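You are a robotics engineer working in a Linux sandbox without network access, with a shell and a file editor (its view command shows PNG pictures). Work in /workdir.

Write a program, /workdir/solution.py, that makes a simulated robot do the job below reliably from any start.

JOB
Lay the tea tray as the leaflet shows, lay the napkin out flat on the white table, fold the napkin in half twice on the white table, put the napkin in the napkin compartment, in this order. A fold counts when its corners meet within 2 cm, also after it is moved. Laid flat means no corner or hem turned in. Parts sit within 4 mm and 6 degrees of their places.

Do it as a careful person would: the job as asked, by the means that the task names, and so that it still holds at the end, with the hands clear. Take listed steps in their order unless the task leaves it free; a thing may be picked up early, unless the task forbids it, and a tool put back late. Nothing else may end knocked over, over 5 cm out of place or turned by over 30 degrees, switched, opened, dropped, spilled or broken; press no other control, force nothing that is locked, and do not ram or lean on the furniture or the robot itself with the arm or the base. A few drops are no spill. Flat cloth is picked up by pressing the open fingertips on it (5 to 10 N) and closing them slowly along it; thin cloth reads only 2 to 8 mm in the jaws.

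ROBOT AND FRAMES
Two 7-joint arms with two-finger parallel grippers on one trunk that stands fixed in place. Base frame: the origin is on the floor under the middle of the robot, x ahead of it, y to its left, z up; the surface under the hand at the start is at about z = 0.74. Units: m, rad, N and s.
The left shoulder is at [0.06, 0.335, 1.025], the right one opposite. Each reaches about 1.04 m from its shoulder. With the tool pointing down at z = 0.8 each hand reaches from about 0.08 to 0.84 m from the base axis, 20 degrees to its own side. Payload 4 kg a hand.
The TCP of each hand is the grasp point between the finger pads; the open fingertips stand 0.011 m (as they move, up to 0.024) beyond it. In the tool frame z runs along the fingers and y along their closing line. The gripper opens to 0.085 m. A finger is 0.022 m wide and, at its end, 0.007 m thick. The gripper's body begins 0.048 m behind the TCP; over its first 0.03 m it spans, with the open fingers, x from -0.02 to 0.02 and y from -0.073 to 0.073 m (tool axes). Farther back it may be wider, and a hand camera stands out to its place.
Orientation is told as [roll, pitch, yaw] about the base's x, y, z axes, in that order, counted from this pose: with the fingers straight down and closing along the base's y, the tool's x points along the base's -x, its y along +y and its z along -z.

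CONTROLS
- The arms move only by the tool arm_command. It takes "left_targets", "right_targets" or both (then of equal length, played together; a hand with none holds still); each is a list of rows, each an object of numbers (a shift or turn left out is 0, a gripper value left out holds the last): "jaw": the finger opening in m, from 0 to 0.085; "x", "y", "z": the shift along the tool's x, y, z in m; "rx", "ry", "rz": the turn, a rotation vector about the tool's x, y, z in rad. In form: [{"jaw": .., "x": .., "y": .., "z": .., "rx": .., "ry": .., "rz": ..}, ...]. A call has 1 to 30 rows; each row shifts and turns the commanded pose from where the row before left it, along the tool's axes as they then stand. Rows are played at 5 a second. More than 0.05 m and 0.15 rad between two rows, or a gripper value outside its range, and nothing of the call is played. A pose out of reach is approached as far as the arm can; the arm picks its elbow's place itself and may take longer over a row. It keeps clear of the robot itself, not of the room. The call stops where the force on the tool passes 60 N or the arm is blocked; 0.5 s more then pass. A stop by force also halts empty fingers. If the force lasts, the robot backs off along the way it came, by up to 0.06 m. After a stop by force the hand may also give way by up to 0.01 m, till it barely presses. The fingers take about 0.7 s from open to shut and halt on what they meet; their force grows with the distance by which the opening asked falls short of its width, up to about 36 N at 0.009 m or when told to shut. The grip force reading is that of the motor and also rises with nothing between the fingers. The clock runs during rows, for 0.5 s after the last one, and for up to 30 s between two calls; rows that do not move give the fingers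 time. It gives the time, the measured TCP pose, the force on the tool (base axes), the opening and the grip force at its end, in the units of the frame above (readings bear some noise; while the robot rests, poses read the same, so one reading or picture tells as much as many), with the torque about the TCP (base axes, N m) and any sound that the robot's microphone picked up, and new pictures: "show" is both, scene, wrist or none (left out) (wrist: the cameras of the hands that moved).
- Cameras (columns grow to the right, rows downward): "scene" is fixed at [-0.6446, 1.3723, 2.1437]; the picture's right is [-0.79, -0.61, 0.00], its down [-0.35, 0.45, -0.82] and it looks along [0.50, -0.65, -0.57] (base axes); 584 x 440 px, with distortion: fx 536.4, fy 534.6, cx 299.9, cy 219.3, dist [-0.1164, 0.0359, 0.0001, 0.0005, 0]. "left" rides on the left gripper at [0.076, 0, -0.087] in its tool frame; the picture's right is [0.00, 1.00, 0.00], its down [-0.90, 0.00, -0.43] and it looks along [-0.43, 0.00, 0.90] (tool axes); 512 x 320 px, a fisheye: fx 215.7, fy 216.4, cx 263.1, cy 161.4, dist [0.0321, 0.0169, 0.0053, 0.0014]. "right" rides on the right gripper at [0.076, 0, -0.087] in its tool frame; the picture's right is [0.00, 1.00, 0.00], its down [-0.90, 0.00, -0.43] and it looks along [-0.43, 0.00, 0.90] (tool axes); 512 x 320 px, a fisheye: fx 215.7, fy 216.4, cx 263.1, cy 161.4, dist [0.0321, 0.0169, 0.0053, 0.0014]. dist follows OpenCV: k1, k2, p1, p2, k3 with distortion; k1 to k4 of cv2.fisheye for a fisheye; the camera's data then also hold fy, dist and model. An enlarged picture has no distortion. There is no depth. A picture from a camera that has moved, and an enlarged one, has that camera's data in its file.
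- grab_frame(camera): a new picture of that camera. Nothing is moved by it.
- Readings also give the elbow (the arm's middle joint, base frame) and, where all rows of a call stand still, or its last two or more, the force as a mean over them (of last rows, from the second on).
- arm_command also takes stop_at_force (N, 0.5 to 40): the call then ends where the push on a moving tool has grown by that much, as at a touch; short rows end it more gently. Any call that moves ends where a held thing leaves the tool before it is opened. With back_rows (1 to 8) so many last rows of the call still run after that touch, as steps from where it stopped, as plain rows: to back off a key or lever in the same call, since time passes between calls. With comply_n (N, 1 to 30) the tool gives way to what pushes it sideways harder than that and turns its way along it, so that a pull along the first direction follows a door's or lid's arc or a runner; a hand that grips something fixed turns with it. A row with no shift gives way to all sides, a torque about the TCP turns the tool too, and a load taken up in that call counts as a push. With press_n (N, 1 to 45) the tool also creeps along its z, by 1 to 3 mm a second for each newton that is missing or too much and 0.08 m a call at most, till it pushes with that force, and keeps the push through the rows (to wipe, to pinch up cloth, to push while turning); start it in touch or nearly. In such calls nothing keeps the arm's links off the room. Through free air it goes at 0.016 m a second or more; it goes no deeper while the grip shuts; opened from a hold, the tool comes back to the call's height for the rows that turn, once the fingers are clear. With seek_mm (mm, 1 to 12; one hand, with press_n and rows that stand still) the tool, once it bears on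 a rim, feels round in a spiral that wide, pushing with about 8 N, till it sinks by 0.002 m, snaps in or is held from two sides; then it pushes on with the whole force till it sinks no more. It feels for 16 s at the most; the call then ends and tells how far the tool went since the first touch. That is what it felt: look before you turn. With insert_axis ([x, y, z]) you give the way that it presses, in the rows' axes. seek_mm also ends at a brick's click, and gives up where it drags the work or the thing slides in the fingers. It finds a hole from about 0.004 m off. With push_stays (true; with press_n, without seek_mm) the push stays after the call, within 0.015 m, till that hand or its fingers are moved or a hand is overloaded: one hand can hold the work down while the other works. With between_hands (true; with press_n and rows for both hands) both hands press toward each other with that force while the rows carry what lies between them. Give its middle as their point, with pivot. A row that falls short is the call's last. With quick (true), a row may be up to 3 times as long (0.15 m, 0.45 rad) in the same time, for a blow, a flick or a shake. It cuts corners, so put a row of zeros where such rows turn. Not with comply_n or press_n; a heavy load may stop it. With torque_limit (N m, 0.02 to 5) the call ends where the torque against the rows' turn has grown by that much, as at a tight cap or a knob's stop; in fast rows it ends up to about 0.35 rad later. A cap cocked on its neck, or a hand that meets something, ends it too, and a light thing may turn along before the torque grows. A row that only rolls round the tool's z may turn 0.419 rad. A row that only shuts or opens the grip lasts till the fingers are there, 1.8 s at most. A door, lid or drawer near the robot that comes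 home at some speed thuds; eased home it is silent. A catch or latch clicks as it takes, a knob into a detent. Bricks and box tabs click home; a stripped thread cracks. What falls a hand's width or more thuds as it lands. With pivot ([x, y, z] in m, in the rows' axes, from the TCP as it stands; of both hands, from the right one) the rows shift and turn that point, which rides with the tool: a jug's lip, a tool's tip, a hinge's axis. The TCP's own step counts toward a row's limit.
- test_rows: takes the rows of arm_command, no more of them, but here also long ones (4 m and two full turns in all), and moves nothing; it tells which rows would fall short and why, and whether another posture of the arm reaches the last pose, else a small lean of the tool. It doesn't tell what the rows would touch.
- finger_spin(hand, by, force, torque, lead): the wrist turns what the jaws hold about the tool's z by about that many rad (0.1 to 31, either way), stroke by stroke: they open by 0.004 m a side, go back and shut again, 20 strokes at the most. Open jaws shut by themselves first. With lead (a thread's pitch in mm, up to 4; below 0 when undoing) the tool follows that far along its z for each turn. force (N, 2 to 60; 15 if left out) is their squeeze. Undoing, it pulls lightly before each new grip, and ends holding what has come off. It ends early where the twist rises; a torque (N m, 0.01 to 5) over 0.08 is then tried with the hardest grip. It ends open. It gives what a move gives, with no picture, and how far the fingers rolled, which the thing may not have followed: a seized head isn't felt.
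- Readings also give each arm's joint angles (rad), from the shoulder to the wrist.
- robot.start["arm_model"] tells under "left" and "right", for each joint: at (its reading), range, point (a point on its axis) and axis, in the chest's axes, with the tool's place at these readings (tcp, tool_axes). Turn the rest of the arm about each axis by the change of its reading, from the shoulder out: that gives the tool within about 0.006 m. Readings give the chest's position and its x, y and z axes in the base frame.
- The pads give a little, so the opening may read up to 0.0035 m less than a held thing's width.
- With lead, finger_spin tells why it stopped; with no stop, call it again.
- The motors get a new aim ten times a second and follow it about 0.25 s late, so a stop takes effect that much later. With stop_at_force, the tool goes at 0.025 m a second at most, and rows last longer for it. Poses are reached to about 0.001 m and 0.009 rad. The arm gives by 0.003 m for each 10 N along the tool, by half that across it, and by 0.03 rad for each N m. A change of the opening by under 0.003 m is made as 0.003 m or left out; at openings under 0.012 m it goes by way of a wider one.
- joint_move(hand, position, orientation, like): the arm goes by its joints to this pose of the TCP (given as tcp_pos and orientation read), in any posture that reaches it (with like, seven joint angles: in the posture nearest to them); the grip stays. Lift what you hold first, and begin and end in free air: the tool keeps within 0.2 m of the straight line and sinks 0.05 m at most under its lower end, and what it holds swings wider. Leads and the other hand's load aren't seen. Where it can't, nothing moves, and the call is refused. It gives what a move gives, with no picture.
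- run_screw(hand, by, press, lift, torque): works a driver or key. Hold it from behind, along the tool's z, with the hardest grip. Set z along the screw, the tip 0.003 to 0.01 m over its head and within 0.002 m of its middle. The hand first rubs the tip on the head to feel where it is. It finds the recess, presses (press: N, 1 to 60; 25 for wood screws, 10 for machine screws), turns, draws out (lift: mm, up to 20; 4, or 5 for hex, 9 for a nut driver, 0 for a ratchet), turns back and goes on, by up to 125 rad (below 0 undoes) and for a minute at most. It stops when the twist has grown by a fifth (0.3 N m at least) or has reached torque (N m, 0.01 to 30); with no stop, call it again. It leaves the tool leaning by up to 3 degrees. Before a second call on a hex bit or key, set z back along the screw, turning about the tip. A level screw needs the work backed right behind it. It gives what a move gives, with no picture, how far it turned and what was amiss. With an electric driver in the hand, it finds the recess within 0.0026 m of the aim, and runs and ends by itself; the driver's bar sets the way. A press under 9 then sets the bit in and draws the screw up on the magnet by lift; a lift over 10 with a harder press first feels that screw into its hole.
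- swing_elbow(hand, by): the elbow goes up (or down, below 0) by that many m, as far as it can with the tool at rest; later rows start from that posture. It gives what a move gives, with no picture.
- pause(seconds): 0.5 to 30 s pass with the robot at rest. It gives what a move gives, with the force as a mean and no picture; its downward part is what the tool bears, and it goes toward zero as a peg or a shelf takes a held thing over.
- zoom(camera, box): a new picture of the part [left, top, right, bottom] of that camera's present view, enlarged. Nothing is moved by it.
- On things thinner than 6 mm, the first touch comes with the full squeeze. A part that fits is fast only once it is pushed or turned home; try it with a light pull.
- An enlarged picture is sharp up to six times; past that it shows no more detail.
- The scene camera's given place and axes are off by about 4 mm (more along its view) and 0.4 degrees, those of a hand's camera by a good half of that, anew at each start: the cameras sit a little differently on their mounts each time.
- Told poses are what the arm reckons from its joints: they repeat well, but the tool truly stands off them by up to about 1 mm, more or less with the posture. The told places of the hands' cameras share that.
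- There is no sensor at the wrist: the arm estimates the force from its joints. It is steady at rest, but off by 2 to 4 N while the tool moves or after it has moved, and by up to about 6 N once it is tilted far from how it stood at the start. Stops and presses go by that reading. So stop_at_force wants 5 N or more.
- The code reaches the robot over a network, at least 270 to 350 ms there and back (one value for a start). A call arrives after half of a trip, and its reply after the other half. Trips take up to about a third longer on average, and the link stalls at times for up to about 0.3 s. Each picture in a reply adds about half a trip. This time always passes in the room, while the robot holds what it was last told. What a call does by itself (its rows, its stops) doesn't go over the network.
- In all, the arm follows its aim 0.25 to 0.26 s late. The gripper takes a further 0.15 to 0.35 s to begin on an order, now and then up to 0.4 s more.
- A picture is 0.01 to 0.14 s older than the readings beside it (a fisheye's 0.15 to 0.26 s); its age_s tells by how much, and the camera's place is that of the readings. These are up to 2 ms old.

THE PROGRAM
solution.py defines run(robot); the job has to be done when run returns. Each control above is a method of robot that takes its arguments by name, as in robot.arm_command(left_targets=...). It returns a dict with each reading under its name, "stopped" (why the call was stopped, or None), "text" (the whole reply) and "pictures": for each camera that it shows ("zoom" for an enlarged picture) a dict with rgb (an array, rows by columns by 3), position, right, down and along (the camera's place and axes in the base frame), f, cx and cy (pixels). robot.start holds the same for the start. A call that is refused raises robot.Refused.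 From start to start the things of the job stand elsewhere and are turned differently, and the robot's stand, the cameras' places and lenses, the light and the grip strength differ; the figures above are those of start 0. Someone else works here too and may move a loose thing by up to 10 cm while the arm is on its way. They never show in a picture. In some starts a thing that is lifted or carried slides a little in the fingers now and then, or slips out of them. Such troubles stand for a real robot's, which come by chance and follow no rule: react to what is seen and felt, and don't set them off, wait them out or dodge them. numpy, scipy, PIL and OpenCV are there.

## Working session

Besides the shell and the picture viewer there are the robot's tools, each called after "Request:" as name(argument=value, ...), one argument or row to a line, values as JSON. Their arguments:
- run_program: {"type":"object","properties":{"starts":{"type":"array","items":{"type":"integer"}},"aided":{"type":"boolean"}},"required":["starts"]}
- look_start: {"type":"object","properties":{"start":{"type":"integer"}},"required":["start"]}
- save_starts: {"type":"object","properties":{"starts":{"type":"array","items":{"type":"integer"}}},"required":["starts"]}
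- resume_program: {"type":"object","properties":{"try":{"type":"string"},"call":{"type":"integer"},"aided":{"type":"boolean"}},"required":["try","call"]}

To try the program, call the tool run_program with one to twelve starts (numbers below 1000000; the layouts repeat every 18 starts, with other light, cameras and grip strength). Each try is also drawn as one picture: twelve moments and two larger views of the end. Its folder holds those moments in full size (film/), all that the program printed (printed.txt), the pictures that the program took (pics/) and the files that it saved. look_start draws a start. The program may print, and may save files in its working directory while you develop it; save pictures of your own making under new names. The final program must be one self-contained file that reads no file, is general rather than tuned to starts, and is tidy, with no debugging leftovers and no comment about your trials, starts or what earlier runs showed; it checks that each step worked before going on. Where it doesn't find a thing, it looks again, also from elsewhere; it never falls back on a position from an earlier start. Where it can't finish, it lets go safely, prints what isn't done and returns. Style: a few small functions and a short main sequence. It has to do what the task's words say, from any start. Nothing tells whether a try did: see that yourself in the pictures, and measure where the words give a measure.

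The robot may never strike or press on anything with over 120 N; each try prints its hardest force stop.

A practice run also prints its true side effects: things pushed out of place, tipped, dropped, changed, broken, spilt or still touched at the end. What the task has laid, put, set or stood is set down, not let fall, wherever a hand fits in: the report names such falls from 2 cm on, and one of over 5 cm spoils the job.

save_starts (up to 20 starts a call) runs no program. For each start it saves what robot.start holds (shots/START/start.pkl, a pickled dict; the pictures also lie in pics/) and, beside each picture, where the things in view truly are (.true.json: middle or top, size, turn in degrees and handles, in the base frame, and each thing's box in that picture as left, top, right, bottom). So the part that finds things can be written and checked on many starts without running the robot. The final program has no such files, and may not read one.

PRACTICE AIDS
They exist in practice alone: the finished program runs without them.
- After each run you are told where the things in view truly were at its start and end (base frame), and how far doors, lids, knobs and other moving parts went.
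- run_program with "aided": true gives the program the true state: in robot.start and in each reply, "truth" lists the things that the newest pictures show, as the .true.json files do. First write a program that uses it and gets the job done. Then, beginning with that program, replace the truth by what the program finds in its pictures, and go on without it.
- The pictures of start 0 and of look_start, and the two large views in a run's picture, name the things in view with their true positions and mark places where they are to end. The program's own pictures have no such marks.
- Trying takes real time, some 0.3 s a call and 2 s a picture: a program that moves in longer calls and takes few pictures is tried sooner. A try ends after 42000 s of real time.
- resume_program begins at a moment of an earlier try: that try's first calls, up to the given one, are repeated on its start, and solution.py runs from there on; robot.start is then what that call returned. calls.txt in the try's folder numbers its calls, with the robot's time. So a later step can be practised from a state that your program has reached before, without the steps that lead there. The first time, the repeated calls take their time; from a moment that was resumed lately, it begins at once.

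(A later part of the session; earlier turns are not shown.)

```bash
cd /workdir && wc -l src/*.py && cat src/core.py
```

```text
  178 src/base.py
   76 src/base0.py
  359 src/cloth.py
  319 src/core.py
  131 src/dev.py
   29 src/e1.py
   18 src/e10.py
   17 src/e11.py
   17 src/e12.py
   13 src/e13.py
    9 src/e14.py
   20 src/e15.py
   13 src/e16.py
   20 src/e17.py
   29 src/e2.py
   24 src/e3.py
   28 src/e4.py
   38 src/e5.py
   27 src/e6.py
   18 src/e7.py
   19 src/e8.py
   13 src/e9.py
   66 src/hooks.py
   17 src/m1.py
   40 src/m2.py
   25 src/m3.py
   23 src/s1.py
   24 src/t1.py
  291 src/tray.py
 1901 total
from collections import namedtuple
from itertools import permutations

import cv2
import numpy as np
from scipy.optimize import least_squares
from scipy.spatial.transform import Rotation

HANDS = ("left", "right")
SIDE = {"left": 1, "right": -1}
SHOULDER = {h: np.array([0.06, 0.335 * SIDE[h], 1.025]) for h in HANDS}
WRIST = 0.31                  # from the TCP to the wrist centre
NEAR, REACH = 0.27, 0.715     # from the shoulder to the wrist centre
TIPS = 0.024                  # from the TCP to the shut fingertips
CAMERA = np.array([0.076, 0, -0.087])
DOWN = np.diag([-1.0, 1.0, -1.0])
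TABLE_Z = 0.74
X, Y = np.eye(2)

# Balls (x, y, z, radius in tool axes) that stand for the hand, its camera and the wrist.
HAND_BALLS = np.array([
    [0, 0.02, -0.005, 0.02], [0, -0.02, -0.005, 0.02], [0, 0.04, -0.06, 0.027], [0, -0.04, -0.06, 0.027],
    [0, 0, -0.11, 0.045], [0, 0, -0.18, 0.048], [0, 0, -0.25, 0.05], [0, 0, -0.31, 0.065],
    [0.076, 0, -0.095, 0.028], [0.06, 0.025, -0.17, 0.03], [0.06, -0.025, -0.17, 0.03], [-0.05, 0, -0.11, 0.025]])

# tilt is a level vector: the way the fingers lean, as long as the angle.
Pose = namedtuple("Pose", "p yaw tilt jaw", defaults=(np.zeros(2), None))


class Setback(Exception):
    """A step did not work; the caller looks again and starts it anew."""


class OutOfReach(Setback):
    """No hand pose was found for a step; nothing has moved."""


# ---------------------------------------------------------------- geometry

def norm(v):
    return np.linalg.norm(v, axis=-1)


def unit(v):
    return np.asarray(v, float) / (norm(v) + 1e-12)


def heading(v):
    return float(np.arctan2(v[1], v[0]))


def toward(angle):
    return np.array([np.cos(angle), np.sin(angle)])


def wrap(a, middle=0.0, period=2 * np.pi):
    return (a - middle + period / 2) % period - period / 2 + middle


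def at(xy, z):
    return np.array([xy[0], xy[1], z])


def shifted(pose, xy=(0, 0), dz=0.0):
    return pose._replace(p=pose.p + at(xy, dz))


def raised(pose, dz):
    return shifted(pose, dz=dz)


def axes(pose):
    lean = Rotation.from_rotvec([pose.tilt[1], -pose.tilt[0], 0.0])
    return (lean * Rotation.from_euler("z", pose.yaw)).as_matrix() @ DOWN


def arm_span(hand, pose):
    """From the shoulder to the wrist centre."""
    return pose.p - WRIST * axes(pose)[:, 2] - SHOULDER[hand]


def mid_yaw(hand, pose):
    """The yaw at which the wrist is in the middle of its range."""
    return heading(arm_span(hand, pose)) + np.pi * SIDE[hand]


def in_reach(hand, pose):
    """The pose, leaned as far as the arm needs to get there."""
    out = unit((pose.p - SHOULDER[hand])[:2])
    while norm(pose.tilt) < 1.3:
        span = norm(arm_span(hand, pose))
        if NEAR <= span <= REACH:
            break
        pose = pose._replace(tilt=pose.tilt + 0.004 * np.sign(span - NEAR) * out)
    return pose


def blend(a, b, s):
    return Pose(*(u + s * (v - u) for u, v in zip(a[:3], b[:3])), b.jaw)


def fingertips_on(xy, z, yaw, pitch, jaw=0.0):
    """The pose that has the lowest edge of the fingertips at a height, the fingers pitched about their closing line."""
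    pose = Pose(np.zeros(3), yaw, pitch * toward(yaw))
    return pose._replace(p=at(xy, z + 0.011 * abs(np.sin(pitch))) - (TIPS - 1.5 * jaw ** 2) * axes(pose)[:, 2])


def row_between(a, b):
    R = axes(a)
    step = (*(R.T @ (b.p - a.p)), *Rotation.from_matrix(R.T @ axes(b)).as_rotvec())
    row = dict(zip(("x", "y", "z", "rx", "ry", "rz"), map(float, step)))
    return row if b.jaw is None else {**row, "jaw": float(b.jaw)}


def hand_balls(pose):
    return pose.p + HAND_BALLS[:, :3] @ axes(pose).T


def hand_gap(a, b):
    return (norm(hand_balls(a)[:, None] - hand_balls(b)) - HAND_BALLS[:, 3] - HAND_BALLS[:, 3, None]).min()


# ---------------------------------------------------------------- pictures

def project(pic, points):
    """The pixels at which a hand camera's picture shows these points."""
    rays = (points - pic["position"]) @ np.array([pic["right"], pic["down"], pic["along"]]).T
    if pic.get("model") == "fisheye":
        r = norm(rays[..., :2]) + 1e-12
        t = np.arctan2(r, rays[..., 2])
        scale = t * (1 + sum(k * t ** (2 * i + 2) for i, k in enumerate(pic["dist"]))) / r
    else:
        scale = 1 / np.maximum(rays[..., 2], 1e-6)
    return rays[..., :2] * scale[..., None] * [pic["f"], pic.get("fy", pic["f"])] + [pic["cx"], pic["cy"]]


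def remounted(pic, mount):
    """The picture, its camera shifted by mount[:3] and turned by mount[3:] in its own axes."""
    R = np.array([pic["right"], pic["down"], pic["along"]]).T
    turned = R @ Rotation.from_rotvec(mount[3:]).as_matrix()
    return {**pic, "position": pic["position"] + R @ mount[:3], **dict(zip(("right", "down", "along"), turned.T))}


class Plan:
    """A picture redrawn as a map of a level plane: rows run along x, columns along y."""

    def __init__(self, pic, centre, half, z, res=0.001):
        steps = np.arange(-round(half / res), round(half / res) + 1) * res
        self.res = res
        self.xy = np.stack(np.meshgrid(centre[0] + steps, centre[1] + steps, indexing="ij"), -1)
        pixels = project(pic, np.dstack([self.xy, np.full(self.xy.shape[:2], z)]))
        self.rgb = cv2.remap(pic["rgb"], pixels.astype(np.float32), None, cv2.INTER_LINEAR).astype(np.float32)

    def colours(self):
        """The map's colours as parts of the white table's."""
        rgb = cv2.GaussianBlur(self.rgb, (0, 0), 0.7)
        grey = rgb[(rgb.min(2) > 0.72 * rgb.max(2)) & (rgb.sum(2) > 150)]
        return rgb / (np.median(grey, 0) if len(grey) else 255.0)


class Shape:
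    """The outline of the largest patch that a mask marks in a map."""

    def __init__(self, plan, mask, name):
        mask = cv2.morphologyEx(mask.astype(np.uint8), cv2.MORPH_OPEN, np.ones((3, 3), np.uint8))
        mask = cv2.morphologyEx(mask, cv2.MORPH_CLOSE, cv2.getStructuringElement(cv2.MORPH_ELLIPSE, (13, 13)))
        contour = max(cv2.findContours(mask, cv2.RETR_EXTERNAL, cv2.CHAIN_APPROX_NONE)[0], key=cv2.contourArea, default=None)
        if contour is None or cv2.contourArea(contour) * plan.res ** 2 < 0.002:
            raise Setback(f"the {name} is not in view")
        self.inside = plan.xy[cv2.drawContours(0 * mask, [contour], -1, 1, -1) > 0]
        self.outline = plan.xy[contour[:, 0, 1], contour[:, 0, 0]]
        self.centre = self.inside.mean(0)
        self.cell = plan.res ** 2
        self.area = len(self.inside) * self.cell

    def corners(self):
        """Where the lines along the four sides meet, in order round the shape."""
        corners = cv2.boxPoints(cv2.minAreaRect(self.outline.astype(np.float32))).astype(float)
        for _ in range(2):
            lines = []
            for a, b in zip(corners, np.roll(corners, -1, 0)):
                way = unit(b - a)
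                across = np.array([-way[1], way[0]])
                s, t = (self.outline - a) @ way, (self.outline - a) @ across
                on_side = (abs(t) < 0.03) & (s > 0.02) & (s < norm(b - a) - 0.02)
                slope, shift = np.polyfit(s[on_side], t[on_side], 1) if on_side.sum() > 20 else (0, 0)
                lines.append((across - slope * way, (across - slope * way) @ a + shift))
            corners = np.array([np.linalg.solve([m[0], n[0]], [m[1], n[1]]) for m, n in zip(lines[-1:] + lines, lines)])
        return corners

    def misfit(self, width, length):
        """How far the outline is from a rectangle of this size: at its corners, along its sides and in its size."""
        corners = self.corners()
        sides = norm(corners - np.roll(corners, 1, 0))
        quad = corners.astype(np.float32)
        return (max(norm(self.outline - c).min() for c in corners),
                max(abs(cv2.pointPolygonTest(quad, tuple(p), True)) for p in self.outline[::5]),
                abs(np.sort(sides) - [width, width, length, length]).max())

    def middle_line(self, way):
        """The middles of the two opposite sides that lie most nearly along way from each other, the leading one first."""
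        corners = self.corners()
        middles = (corners + np.roll(corners, 1, 0)) / 2
        k = np.argmax([unit(m - corners.mean(0)) @ way for m in middles])
        return middles[k], middles[k - 2]


# ---------------------------------------------------------------- the robot

class Rig:
    """Moves the hands through poses and takes their pictures."""

    def __init__(self, robot):
        self.robot = robot
        self.last = robot.start
        self.mount = {h: np.zeros(6) for h in HANDS}

    def pose(self, hand):
        R = Rotation.from_euler("xyz", self.last[hand + "_orientation"]).as_matrix() @ DOWN
        tilt = unit(R[:2, 2]) * np.arctan2(norm(R[:2, 2]), -R[2, 2])
        pose = Pose(np.array(self.last[hand + "_tcp_pos"], float), 0.0, tilt)
        by_wrist = mid_yaw(hand, pose) - SIDE[hand] * self.last[hand + "_joint angles"][6]
        return pose._replace(yaw=wrap(-heading((axes(pose).T @ R)[:, 0]), by_wrist))

    def width(self, hand):
        return self.last[hand + "_gripper_width"]

    def settle(self):
        """Bring both arms into one posture: elbows up, wrists in the middle of their range."""
        for hand in ("right", "left"):
            s = SIDE[hand]
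            self.last = self.robot.joint_move(hand=hand, position=[0.41, 0.30 * s, 1.10], orientation=[0.0, 0.0, s * np.pi / 2],
                                              like=[0.1, 0.1, 0.0, 1.5, 0.0, 1.5, 1.5])

    def rows(self, ways, step):
        """Rows that take the hands through their ways of poses, in step with each other."""
        now = {h: self.pose(h) for h in ways}
        rows = {h: [] for h in ways}
        for goals in zip(*ways.values()):
            goals = {h: in_reach(h, g) for h, g in zip(ways, goals)}
            count = int(max(norm(g.p - now[h].p) / step for h, g in goals.items())) + 1
            while True:
                stops = {h: [now[h]] + [in_reach(h, blend(now[h], g, (k + 1) / count)) for k in range(count)] for h, g in goals.items()}
                new = {h: [row_between(a, b) for a, b in zip(s, s[1:])] for h, s in stops.items()}
                turn = max(max(norm([r["rx"], r["ry"], r["rz"]]) for n in new.values() for r in n),
                           max(abs(g.yaw - now[h].yaw) / count for h, g in goals.items()))
                if turn < 0.145 or count > 90:
                    break
                count = max(count + 1, int(count * turn / 0.145))
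            for h in ways:
                rows[h] += new[h]
            now = goals
        return rows

    def play(self, rows, **options):
        """Play rows; tells why they were stopped, if they were."""
        for i in range(0, max(map(len, rows.values())), 30):
            self.last = self.robot.arm_command(**{h + "_targets": r[i:i + 30] for h, r in rows.items()}, **options)
            if self.last["stopped"]:
                break
        return self.last["stopped"]

    def attempt(self, ways, step=0.047, **options):
        return self.play(self.rows(ways, step), **options)

    def move(self, ways, step=0.047):
        """Go all the way, or raise a Setback."""
        stopped = self.attempt(ways, step)
        if stopped:
            raise Setback(stopped)
        for hand, way in ways.items():
            if norm(self.pose(hand).p - way[-1].p) > 0.02:
                raise Setback(f"the {hand} hand did not get to its place")

    def go(self, hand, *way, step=0.047):
        self.move({hand: way}, step)

    def look(self, hand, centre, half):
        """An enlarged picture of what lies within half of a point."""
        pose = self.pose(hand)
        R = axes(pose)
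        lens = dict(position=pose.p + R @ CAMERA, right=R[:, 1], down=R @ [-0.902, 0, -0.431], along=R @ [-0.431, 0, 0.902],
                    f=215.7, cx=263.1, cy=161.4, model="fisheye", dist=[0.0321, 0.0169, 0.0053, 0.0014])
        pixels = project(lens, centre + half * np.array([at(toward(a), 0) for a in np.arange(16) * np.pi / 8]))
        box = np.clip([*pixels.min(0), *pixels.max(0)], 0, [512, 320, 512, 320])
        self.reply = self.robot.zoom(camera=hand, box=[int(b) for b in box])
        return remounted(self.reply["pictures"]["zoom"], self.mount[hand])

    def calibrate(self, hand, centre, half, shape):
        """Work out how the camera sits on the hand from three views of a thing with four corners; tells these, the near right one first."""
        pictures, seen = [], []
        for quarters, height in ((3, 0.34), (2, 0.42), (1, 0.34)):
            self.go(hand, viewpoint(hand, centre, height, SIDE[hand] * quarters * np.pi / 2))
            self.mount[hand] = np.zeros(6)
            pictures.append(self.look(hand, centre, half))
            corners = shape(Plan(pictures[-1], centre, half, centre[2])).corners()
            seen.append(corners[np.argsort([wrap(heading(c - centre[:2])) for c in corners])])

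        def pixels(pic, corners):
            return project(pic, np.c_[corners.reshape(4, 2), np.full(4, centre[2])]).ravel()

        def errors(v):
            return np.concatenate([150 * v[:6]] + [pixels(remounted(p, v[:6]), v[6:]) - pixels(p, c) for p, c in zip(pictures, seen)])

        best = least_squares(errors, np.r_[np.zeros(6), seen[1].ravel()], loss="soft_l1").x
        self.mount[hand] = best[:6]
        return best[6:].reshape(4, 2)


def viewpoint(hand, xy, height, yaw=None):
    """The pose that holds the camera over a point, with the open fingers as far out of the way as the arm's reach allows."""
    out = unit(xy[:2] - SHOULDER[hand][:2])
    yaw = heading(out) + np.pi * SIDE[hand] if yaw is None else yaw
    for lean in np.arange(0, 1.0, 0.02):
        pose = Pose(np.zeros(3), yaw, lean * out - 0.17 * toward(yaw), 0.085)
        pose = pose._replace(p=at(xy, TABLE_Z + height) - axes(pose) @ CAMERA)
        if norm(arm_span(hand, pose)) < REACH:
            break
    return pose
```

```bash
cd /workdir && cat src/cloth.py
```

```text
# ---------------------------------------------------------------- seeing the napkin

NAPKIN = 0.272                # the length of a hem
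ONE_LAYER, TWO_LAYERS = 0.0011, 0.0026   # the least that the jaws read on such a pleat

STILL = {"z": 1e-4}
TRIES = 8

Tip = namedtuple("Tip", "xy inward angle")
Hem = namedtuple("Hem", "left right inward")
# A place to touch: the heading of the closing line, the turn or the slide that is to follow, and how far the closing line may be off.
Spot = namedtuple("Spot", "xy closing turn slide leeway", defaults=(0.0, np.zeros(2), 0.3))


class Cloth(Shape):
    """The napkin's outline in a map of the table."""

    def __init__(self, plan):
        r, g, b = plan.colours().transpose(2, 0, 1)
        super().__init__(plan, (b < 0.83 * r) & (g - b > 0.58 * (r - b)) & (g - b < 0.9 * (r - b)) & (r > 0.25), "napkin")

    def tip_at(self, xy, radius=0.03):
        near = self.inside[norm(self.inside - xy) < radius]
        return Tip(xy, unit(near.mean(0) - xy), 2 * len(near) * self.cell / radius ** 2)

    def tips(self):
        """The outline's outer bends, the sharpest first."""
        hull = cv2.convexHull(self.outline.astype(np.float32))[:, 0].astype(float)
        tips = []
        for tip in sorted(map(self.tip_at, hull), key=lambda t: t.angle):
            if all(norm(tip.xy - t.xy) > 0.04 for t in tips):
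                tips.append(tip)
        return tips

    def tip_far_from(self, xy):
        return self.tip_at(self.outline[np.argmax(norm(self.outline - xy))])

    def is_flat(self):
        return all(np.less(self.misfit(NAPKIN, NAPKIN), [0.007, 0.009, 0.013]))

    def dog_ear(self):
        """If all that is amiss is a short corner: where it belongs, the way inward from there, and how short it is."""
        corners = self.corners()
        gaps = [norm(self.outline - c).min() for c in corners]
        if 0.007 <= max(gaps) < 0.045 and self.misfit(NAPKIN, NAPKIN)[2] < 0.016 and self.area > 0.88 * NAPKIN ** 2:
            corner = corners[np.argmax(gaps)]
            return corner, unit(corners.mean(0) - corner), max(gaps)

    def hems(self):
        """Pairs of corners that show a whole hem between them, each with a cost: a flap falls open when it hangs far below the hem."""
        tips = [t for t in self.tips() if 0.7 < t.angle < 2.1][:6]
        hems = []
        for a, b in permutations(tips, 2):
            along = unit(a.xy - b.xy)
            inward = np.array([along[1], -along[0]])
            inward *= np.sign((self.centre - a.xy) @ inward)
            beyond = -((self.outline - a.xy) @ inward).min()
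            if abs(norm(a.xy - b.xy) - NAPKIN) < 0.03 and beyond < 0.02 and along[1] > -0.4:
                share = min(self.area / NAPKIN ** 2, 0.95)
                missing = (0.5 - share * ((self.centre - a.xy) @ inward) / NAPKIN) / (1 - share)
                hems.append((abs(a.angle - 1.57) + abs(b.angle - 1.57) + 0.2 * abs(heading(along) - np.pi / 2) - 2 * np.clip(missing, 0, 1), Hem(a.xy, b.xy, inward)))
        return hems


# ---------------------------------------------------------------- handling the napkin

def tip_spot(tip, inward=None, deeper=0.0):
    """Where to pinch a tip so that both fingers press on it; it is to be turned until it points inward."""
    inset = np.clip(0.026 / np.tan(min(tip.angle, 2.5) / 2), 0.026, 0.04) + deeper
    turn = 0.0 if inward is None else wrap(heading(inward) - heading(tip.inward))
    return Spot(tip.xy + inset * tip.inward, heading(tip.inward) + np.pi / 2, turn)


class Napkin:
    """Spreads, folds and stows the napkin, on the free table between the tray and the table's left end."""

    def __init__(self, rig, tray):
        self.rig, self.tray = rig, tray
        self.front, self.back = tray[0] - 0.17, min(tray[0] + 0.15, 0.7)
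        self.right = tray[1] + 0.18
        self.middle = np.array([self.back - NAPKIN / 2, self.right + NAPKIN / 2])
        self.lane = np.clip(0.46, self.front + 0.09, self.back - 0.12)
        self.last_hem = None

    def parked(self, hand):
        return Pose(np.array([0.42, 0.58 if hand == "left" else self.tray[1] - 0.08, 1.0]), SIDE[hand] * np.pi, jaw=0.085)

    def see(self, hand, xy, half, z=TABLE_Z + 0.002):
        self.rig.go(hand, viewpoint(hand, xy, min(0.46, 0.1 + 1.4 * half), SIDE[hand] * np.pi))
        return Cloth(Plan(self.rig.look(hand, at(xy, z), half), xy, half, z))

    def find(self):
        """Find the whole napkin, with both hands empty."""
        xy = self.middle + 0.05 * Y
        self.rig.move({"left": [viewpoint("left", xy, 0.46, np.pi)], "right": [self.parked("right")]})
        return Cloth(Plan(self.rig.look("left", at(xy, TABLE_Z), 0.3), xy, 0.33, TABLE_Z + 0.002))

    def room(self, pose):
        """How far a hand keeps from the leaflet behind and from the things on the tray."""
        balls, radii = hand_balls(pose), HAND_BALLS[:, 3]
        leaflet = 0.82 * (self.tray[0] + 0.18 - balls[:, 0]) + 0.57 * (balls[:, 2] - TABLE_Z)
        low, high = at(self.tray + [0.07, -0.1], 0), at(self.tray + [0.135, 0.1], TABLE_Z + 0.105)
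        return (np.minimum(leaflet, norm(balls - np.clip(balls, low, high))) - radii).min()

    def grips(self, hand, spot, z):
        """The best poses in which a hand can touch a spot, each with a cost."""
        grips = []
        for off in np.linspace(-1, 1, 5):
            for yaw in wrap(spot.closing + np.pi / 2, 0, np.pi) + off * spot.leeway + np.pi * np.arange(-2, 3):
                for pitch in np.radians(np.arange(-40, 41, 4)):
                    pose = fingertips_on(spot.xy, z, yaw, pitch)
                    twist = abs(yaw - mid_yaw(hand, pose)), abs(yaw + spot.turn - mid_yaw(hand, pose))
                    if twist[0] < 2.8 and all(NEAR < norm(arm_span(hand, p)) < REACH and self.room(p) > 0.005 for p in (pose, shifted(pose, spot.slide))):
                        grips.append((abs(pitch) + abs(off) + 0.03 * twist[0] + 3 * max(0, twist[1] - 2.5), pose))
        if not grips:
            raise OutOfReach(f"the napkin is out of the {hand} hand's reach")
        return sorted(grips, key=lambda g: g[0])[:50]

    def choose_grips(self, spots, z, holder=None):
        options = {h: self.grips(h, s, z) for h, s in spots.items()}
        if holder:
            options[holder] = [(0, self.rig.pose(holder))]
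        if len(options) == 1:
            return {h: min(grips, key=lambda g: g[0])[1] for h, grips in options.items()}
        pairs = [(a[0] + b[0] + 40 * max(0, 0.02 - hand_gap(a[1], b[1])), a[1], b[1]) for a in options["left"] for b in options["right"]]
        best = dict(zip(HANDS, min(pairs, key=lambda p: p[0])[1:]))
        return {h: best[h] for h in spots}

    def pinch(self, spots, jaw=0.036, press=7, holder=None, z=TABLE_Z + 0.001):
        """Press the open fingertips on the spots and shut them slowly; tells the poses in which the hands are to carry."""
        rig = self.rig
        grips = self.choose_grips(spots, z, holder)
        places = {**{h: rig.pose(h) for h in HANDS if h == holder}, **grips}
        span = places["left"].p - places["right"].p if len(places) == 2 else np.zeros(3)
        rows, ways = {}, {}
        for hand, grip in grips.items():
            R = axes(grip)
            touch = grip._replace(p=grip.p + R[:, 2] * 1.3 * jaw ** 2, jaw=jaw)
            aside = SIDE[hand] * unit(span)[:2]
            ways[hand] = [shifted(touch, 0.05 * aside, 0.13), raised(touch, 0.05), raised(touch, 0.012), raised(touch, 0.001)]
            give = -R[:2, 1] @ aside * jaw / 16
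            rows[hand] = [STILL] * 6 + [{**STILL, "jaw": float(j), "y": float(give)} for j in np.linspace(jaw, 0, 9)[1:]] + [STILL] * 2
        rig.move(ways)
        rig.play(rows, press_n=press)
        rig.attempt({h: [raised(rig.pose(h), 0.03)] for h in grips})
        return {h: Pose(rig.pose(h).p, wrap(spots[h].closing + np.pi / 2, grips[h].yaw, np.pi) + spots[h].turn) for h in grips}

    def touch(self, spots, z, jaw=0.0):
        """Bring the fingertips to just over the spots."""
        grips = {h: raised(g, -1.5 * jaw ** 2)._replace(jaw=jaw) for h, g in self.choose_grips(spots, z).items()}
        self.rig.move({h: [raised(g, 0.08), raised(g, 0.015), g] for h, g in grips.items()})
        return grips

    def lift_off(self, hands):
        self.rig.attempt({h: [raised(self.rig.pose(h), 0.08)] for h in hands})

    def turn_out(self, corner, inward, gap):
        """While one hand pins the napkin, brush a turned-in corner outward and crimp its crease the other way."""
        rig = self.rig
        hand, other = HANDS if inward[1] < 0 else HANDS[::-1]
        slide = -(gap + 0.035) * inward
        start = corner + gap * inward - slide
        grip = self.touch({hand: Spot(start, heading(inward), slide=slide), other: Spot(start + 0.13 * inward, 0.0, leeway=1.5)}, TABLE_Z + 0.0042, 0.024)[hand]
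        rig.play({other: [STILL] * 5}, press_n=10, push_stays=True)
        rig.attempt({hand: [grip, shifted(grip, slide)]}, step=0.008)
        give = float(axes(grip)[:2, 1] @ inward) * -0.0015
        rig.play({hand: [STILL] * 5 + [{"jaw": jaw, "y": give} for jaw in (0.021, 0.018, 0.015, 0.012)] + [STILL] * 3}, press_n=7)
        self.lift_off(HANDS)

    def check_hold(self, hands, least=ONE_LAYER):
        for hand in hands:
            if self.rig.width(hand) < least:
                raise Setback(f"the {hand} hand has no hold of the napkin")

    def span(self):
        return norm(self.rig.pose("left").p - self.rig.pose("right").p)

    def stretch(self, span):
        """Part the hands up to this span, or till the cloth is taut."""
        left, right = (self.rig.pose(h) for h in HANDS)
        away = unit(left.p - right.p)[:2]
        if span > self.span() + 0.005:
            if self.rig.attempt({"left": [shifted(left, away * (span - self.span()))]}, step=0.01, stop_at_force=5):
                self.check_hold(HANDS)
                self.rig.go("left", shifted(self.rig.pose("left"), -0.012 * away))

    def drape(self, ends, way, length, span=None, run=None):
        """Hang the cloth from the hands and draw it onto the table, so that it trails taut behind their end poses."""
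        rig = self.rig
        run = run or length + 0.08
        slack = run - length
        slope = [(run, length + 0.005), (run - 0.6 * slack - 0.02, length - 0.02), (0.4 * slack + 0.02, 0.02), (0, 0)]
        paths = {h: [end._replace(p=at(end.p[:2] - back * way, TABLE_Z + TIPS + 0.012 + up)) for back, up in slope] for h, end in ends.items()}
        rig.move({h: [raised(rig.pose(h), 0.4 * length if len(ends) == 2 else length), paths[h][0]] for h in ends})
        self.check_hold(ends)
        if span:
            before = self.span()
            self.stretch(span)
            paths["left"] = [shifted(pose, (self.span() - before) * Y) for pose in paths["left"]]
        rig.move({h: path[1:] for h, path in paths.items()}, step=0.03)

    def let_go(self, hands, way=(0, 0), jaw=0.04):
        poses = {h: self.rig.pose(h)._replace(jaw=jaw) for h in hands}
        self.rig.move({h: [p, shifted(p, 0.004 * np.array(way)), shifted(p, 0.02 * np.array(way), 0.08)] for h, p in poses.items()})

    def side_by_side(self, carry, x, y_right):
        """End poses for both hands in a line along y, as far apart as they are now."""
        ys = {"right": y_right, "left": y_right + self.span() - 0.002}
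        return {h: pose._replace(p=np.array([x, ys[h], 0])) for h, pose in carry.items()}

    def smooth(self, way):
        """Draw the trailing hem back with the fingertips, which flattens the ridge left along the leading one."""
        spots = {h: Spot(self.rig.pose(h).p[:2] - 0.215 * way - 0.008 * SIDE[h] * Y, 0.0, slide=0.003 * SIDE[h] * Y - 0.035 * way, leeway=1.5) for h in HANDS}
        grips = self.touch(spots, TABLE_Z + 0.003, 0.02)
        self.rig.play({h: [STILL] * 4 + [row_between(g, shifted(g, spots[h].slide / 7))] * 7 for h, g in grips.items()}, press_n=5)
        self.lift_off(HANDS)

    def spread_by_hem(self, carry, way, span):
        x = self.back - 0.005 if way[0] > 0 else max(self.front + 0.01, self.back - NAPKIN - 0.01)
        self.last_hem = -way
        self.drape(self.side_by_side(carry, x, self.right + (NAPKIN - span) / 2), way, NAPKIN - 0.03, span)
        self.let_go(HANDS, way)
        self.smooth(way)

    def take_tip(self, hand, look, inward, holder=None, depths=(0.0, 0.012, 0.024), most=1.0):
        """Pinch the tip that look finds; after a miss, or a hold thicker than most, again and farther in."""
        for deeper in depths:
            carry = self.pinch({hand: tip_spot(look(), inward, deeper)}, holder=holder)
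            if ONE_LAYER <= self.rig.width(hand) < most:
                return carry
            self.rig.go(hand, raised(self.rig.pose(hand), -0.02))
            self.let_go([hand])
        raise Setback(f"the {hand} hand could not take a corner")

    def untangle(self):
        """The tip that trails behind a hand is a corner, and behind a corner trails the opposite one. Laid down by
        these two the napkin is a triangle, whose apex shares a hem with either."""
        rig = self.rig
        end = np.array([self.lane, self.right + 0.4])

        def handiest():
            return min(self.find().tips(), key=lambda t: t.angle + 20 * max(0, self.right - t.xy[1], self.front - t.xy[0], t.xy[0] - self.back))

        def trailing():
            return self.see("right", end - 0.26 * Y, 0.19).tip_far_from(end)

        def apex():
            return self.see("left", base + 0.1 * X, 0.2).tip_far_from(base - X)

        for last in (False, False, True):
            self.drape({"left": self.take_tip("left", handiest, -Y)["left"]._replace(p=at(end, 0))}, Y, 0.35)
            if last or norm(trailing().xy - end) > 0.315:
                break
            self.let_go(["left"], Y)
        carry = {"left": rig.pose("left")._replace(tilt=np.zeros(2)), **self.take_tip("right", trailing, Y, "left")}
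        ends = self.side_by_side(carry, max(self.front + 0.02, 0.35), self.right + 0.02)
        self.drape(ends, -X, 0.175, 0.325)
        self.let_go(["left"], -X)
        base = (ends["left"].p + ends["right"].p)[:2] / 2
        carry = {"right": carry["right"]._replace(yaw=carry["right"].yaw + np.pi / 4)}
        carry.update(self.take_tip("left", apex, -X - Y, "right", (0.012, 0.034, 0.05), TWO_LAYERS))
        self.spread_by_hem(carry, X, 0.22)

    def lay_again(self, hem, turn_over):
        along = unit(hem.left - hem.right)
        across = np.array([along[1], -along[0]])
        spots = {h: Spot(xy - 0.015 * SIDE[h] * along + 0.023 * hem.inward, heading(across), -heading(across)) for h, xy in zip(HANDS, hem)}
        self.last_hem = hem.inward
        carry = self.pinch(spots)
        self.check_hold(HANDS)
        self.spread_by_hem(carry, np.sign(hem.inward @ across) * (X if turn_over else -X), NAPKIN - 0.03)

    def lay_by_best_hem(self, cloth, turn_over):
        """Lay the napkin out anew by the best hem in reach; tells whether there was one."""
        held = np.zeros(2) if self.last_hem is None else self.last_hem
        for _, hem in sorted(cloth.hems(), key=lambda h: h[0] + (h[1].inward @ held > 0.7)):
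            try:
                self.lay_again(hem, turn_over)
                return True
            except OutOfReach:
                continue
        return False

    def fold_once(self, cloth):
        """Pinch up both ends of the middle line and lay the napkin down doubled behind it. The half that ends
        beneath loses a little in the crease, and is left that much longer."""
        ends = cloth.middle_line(Y)
        along = unit(ends[0] - ends[1])
        closing = heading(along) - np.pi / 2
        carry = self.pinch({h: Spot(xy - 0.016 * SIDE[h] * along - 0.002 * X, closing, -closing, leeway=0) for h, xy in zip(HANDS, ends)}, jaw=0.04)
        self.check_hold(HANDS)
        self.drape(self.side_by_side(carry, np.clip(0.54, self.front + 0.14, self.back - 0.08), self.right + 0.016), X, 0.12)
        self.let_go(HANDS, X)

    def fold_twice(self, strip):
        """The same across the doubled napkin; a wide, firm pinch takes both layers."""
        ends = strip.middle_line(X)
        along = unit(ends[0] - ends[1])
        self.pinch({h: Spot(xy - 0.018 * SIDE[h] * along + 0.0065 * Y, heading(along) + np.pi / 2, leeway=0) for h, xy in zip(HANDS, ends)}, jaw=0.066, press=19)
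        self.check_hold(HANDS)
        shift = (self.right + 0.06 - strip.centre[1]) * Y
        self.drape({h: shifted(self.rig.pose(h), shift - 0.001 * SIDE[h] * along) for h in HANDS}, -Y, 0.11)
        self.let_go(HANDS, -Y)

    def stow(self, square):
        """Take the last crease, which still stands up, and slide the napkin over the tray's rim."""
        rig = self.rig
        crease, hem = square.middle_line(-Y)
        inward = unit(hem - crease)
        spot = Spot(crease + 0.012 * inward, heading(inward), np.pi / 2 - heading(inward))
        grip = self.choose_grips({"right": spot}, TABLE_Z + 0.006)["right"]._replace(jaw=0.055)
        rig.go("right", raised(grip, 0.08), raised(grip, 0.02), grip)
        rig.play({"right": [{"jaw": j} for j in (0.04, 0.025, 0.012, 0.0, 0.0)]})
        self.check_hold(["right"])
        place = self.tray + [-0.06, -0.05]
        stops = [(spot.xy - 0.03 * Y, 0.033), ((place[0], self.tray[1] + 0.11), 0.035), (place + 0.05 * Y, 0.03), (place, 0.014)]
        rig.go("right", *[Pose(at(xy, TABLE_Z + TIPS + up), grip.yaw + spot.turn) for xy, up in stops], step=0.015)
        self.check_hold(["right"])
        self.let_go(["right"], -Y)

    def recover(self):
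        """Lay down whatever the hands still hold, well inside the table, and clear them."""
        rig = self.rig
        holding = [h for h in HANDS if ONE_LAYER <= rig.width(h) < 0.015]
        for hand in HANDS:
            if hand not in holding:
                rig.attempt({hand: [raised(rig.pose(hand), 0.002)._replace(jaw=0.04)]})
                rig.attempt({hand: [raised(rig.pose(hand), max(0, 0.9 - rig.pose(hand).p[2])), self.parked(hand)]})
        if holding:
            poses = {h: rig.pose(h) for h in holding}
            centre = np.mean([p.p for p in poses.values()], 0)
            if centre[2] > TABLE_Z + 0.08:
                shift = self.middle - centre[:2]
                rig.attempt({h: [shifted(p, shift), shifted(p, shift, TABLE_Z + 0.05 - p.p[2])] for h, p in poses.items()})
            rig.attempt({h: [rig.pose(h)._replace(jaw=0.04), raised(rig.pose(h), 0.1)] for h in holding})

    def spread(self):
        """Work on the napkin till it is seen to lie flat."""
        relaid, mended = 0, []
        for _ in range(TRIES):
            try:
                cloth = self.find()
                if cloth.is_flat():
                    return cloth
                ear = cloth.dog_ear()
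                if ear and len(mended) < 3 and not any(norm(ear[0] - m[0]) < 0.08 and ear[2] > m[2] - 0.003 for m in mended):
                    mended.append(ear)
                    self.turn_out(*ear)
                    continue
                relaid, mended = relaid + 1, []
                if relaid > 4 or cloth.area < 0.4 * NAPKIN ** 2 or not self.lay_by_best_hem(cloth, turn_over=bool(ear)):
                    relaid = 0
                    self.untangle()
            except Setback as setback:
                print("Spreading the napkin:", setback)
                self.recover()
        raise Setback("the napkin would not lie flat")
```

```bash
cd /workdir && cat src/hooks.py src/m3.py; cat mk.sh
```

```text
# ---- development hooks
import time, os, builtins
T0=time.time(); N=[0]; RIG=[None]
def log(*a):
    with open('log.txt','a') as f: builtins.print(*a,file=f)
def print(*a): log('PRINT',*a)
def tr(rig,name):
    t=[t for t in (getattr(rig,'reply',{}).get('truth') or rig.robot.start.get('truth') or []) if t['name']==name]
    return t[0] if t else None
def variant(n):
    for k in range(1000):
        try: os.mkdir(f'/workdir/tmp/var/{k}'); return k%n
        except FileExistsError: pass
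def rep(rig,tag,hands=HANDS):
    r=rig.last
    log(tag,'t',r.get('time'),'real %.0f'%(time.time()-T0),*[f"| {h[0]} jaw {1000*r[h+'_gripper_width']:.1f} p {np.round(r[h+'_tcp_pos'],3).tolist()} yaw {np.degrees(rig.pose(h).yaw):.0f} tilt {np.degrees(norm(rig.pose(h).tilt)):.0f} F {np.round(r[h+'_contact_force']).astype(int).tolist()}" for h in hands])
def hook(cls,name,before=None,after=None):
    f=getattr(cls,name)
    def g(self,*a,**k):
        if before: before(self,*a,**k)
        r=f(self,*a,**k)
        if after: after(self,r,*a,**k)
        return r
    setattr(cls,name,g)
hook(Rig,'__init__',after=lambda s,r,*a: RIG.__setitem__(0,s))
def _played(s,r,*a,**k):
    if r: log('  STOPPED',r[:110])
    for l in s.last['text'].split('\n'):
        if 'out of reach' in l: log('  REACH',l[:200])
hook(Rig,'play',after=_played)
def corner_note(n):
    c=np.array(n['own_corners']); d=norm(c[:,None]-c[None])
    if d.max()<0.08: return 'open %.2f SPREAD %.0f'%(n['lies_open'],1000*d.max()),np.round(1000*(c-c.mean(0))[:,:2]).astype(int).tolist(),np.round(c.mean(0),3).tolist()
    if n['lies_open']>0.4 and np.sort(d,1)[:,1].max()<0.05:
        pr=[(i,j) for i in range(4) for j in range(i) if d[i,j]<0.05]
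        return 'open %.2f PAIRS'%n['lies_open'],[(i,j,np.round(1000*(c[i]-c[j])[:2]).astype(int).tolist()) for i,j in pr],np.round(c.mean(0),3).tolist()
    return 'open %.2f'%n['lies_open'],c.tolist()
def _cloth(s,r,plan):
    im=np.ascontiguousarray(np.clip(plan.colours()[...,::-1]*170,0,255).astype(np.uint8))
    ij=lambda q:tuple(int(round(v)) for v in ((np.array(q[:2])-plan.xy[0,0])/plan.res)[::-1])
    for q in s.outline[::4]: cv2.circle(im,ij(q),0,(0,0,255))
    n=tr(RIG[0],'napkin')
    if n:
        for k,q in enumerate(n['own_corners']): cv2.circle(im,ij(q),4,(255,0,0),1); cv2.putText(im,str(k),tuple(np.add(ij(q),(5,0)).tolist()),0,0.5,(255,0,0))
    lo=np.maximum(np.array(ij(s.outline.min(0)))-30,0); hi=np.array(ij(s.outline.max(0)))+30
    cv2.imwrite(f'v{N[0]:02d}.png',im[lo[1]:hi[1],lo[0]:hi[0]])
    log('VIEW',N[0],'area %.2f'%(s.area/NAPKIN**2),'sides',np.round(1000*norm(s.corners()-np.roll(s.corners(),1,0))).astype(int).tolist(),'misfit',np.round(1000*np.array(s.misfit(NAPKIN,NAPKIN))).astype(int).tolist()[:2],(corner_note(n),n['top_z']) if n else '')
    N[0]+=1
PEEK=[0]
if 'Cloth' in globals():
    hook(Napkin,'check_hold',before=lambda s,hands,*a: PEEK[0] and not a and peek3(s.rig,list(hands)[0]))
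    hook(Cloth,'__init__',after=_cloth)
    hook(Napkin,'drape',after=lambda s,r,ends,*a,**k: rep(s.rig,'  laid',list(ends)))
    hook(Napkin,'stretch',after=lambda s,r,span: log('  stretch to %.3f got %.3f'%(span,s.span())))
    for _n in ('untangle','lay_again','turn_out','fold_once','fold_twice','stow'): hook(Napkin,_n,before=lambda s,*a,_n=_n: log('DO',_n,'real %.0f'%(time.time()-T0),*([np.round(a[0].inward,1).tolist(),a[1]] if _n=='lay_again' else [])))
    hook(Napkin,'pinch',after=lambda s,r,spots,**k: rep(s.rig,'  pinched',list(spots)))
def peek(rig,tag,cam='right',xy=None,half=0.13,save=False):
    if save:
        pic=rig.look(cam,at(xy,0.75),half); cv2.imwrite(f'v{N[0]:02d}.png',pic['rgb'][...,::-1]); N[0]+=1
    else: rig.reply=rig.robot.grab_frame(camera=cam)
    n=tr(rig,'napkin'); log('  peek',tag,corner_note(n) if n else None,n and n['top_z'])
def peek3(rig,cam):
    rig.reply=rig.robot.grab_frame(camera=cam); n=tr(rig,'napkin')
    log('  corners-hand',np.round(1000*(np.array(n['own_corners'])-rig.pose(cam).p)).astype(int).tolist())
def run(robot):
    rig = Rig(robot)
    tray=np.array(tr(rig,'white table')['top'][:2])-[0.14,0.2]
    rig.settle()
    nap=Napkin(rig,tray)
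    try:
        cloth=nap.spread()
        log('FLAT')
        rig.calibrate('left',at(cloth.centre,TABLE_Z+0.002),0.2,Cloth)
        cloth=nap.find()
        c=np.array(tr(rig,'napkin')['own_corners'])[:,:2]
        log('seen-true centre',np.round(1000*(cloth.corners().mean(0)-c.mean(0)),1),np.round(1000*rig.mount['left'],1))
        nap.fold_once(cloth)
        strip=nap.find()
        PEEK[0]=1
        nap.fold_twice(strip)
        PEEK[0]=0
        rig.go('right',nap.parked('right'))
        sq=nap.see('left',np.array([strip.centre[0],nap.right+0.12]),0.14)
        rig.go('left',nap.parked('left'))
        nap.stow(sq)
        nap.see('right',nap.tray-0.06*X,0.17)
    except Setback as e:
        log('SETBACK',e)
    rep(rig,'end')
#!/bin/bash
cd /workdir; rm -rf tmp/var; mkdir -p tmp/var; chmod 777 tmp/var
cat $(for f in core "$@"; do echo src/$f.py; done) > solution.py; python3 -m py_compile solution.py; date
```

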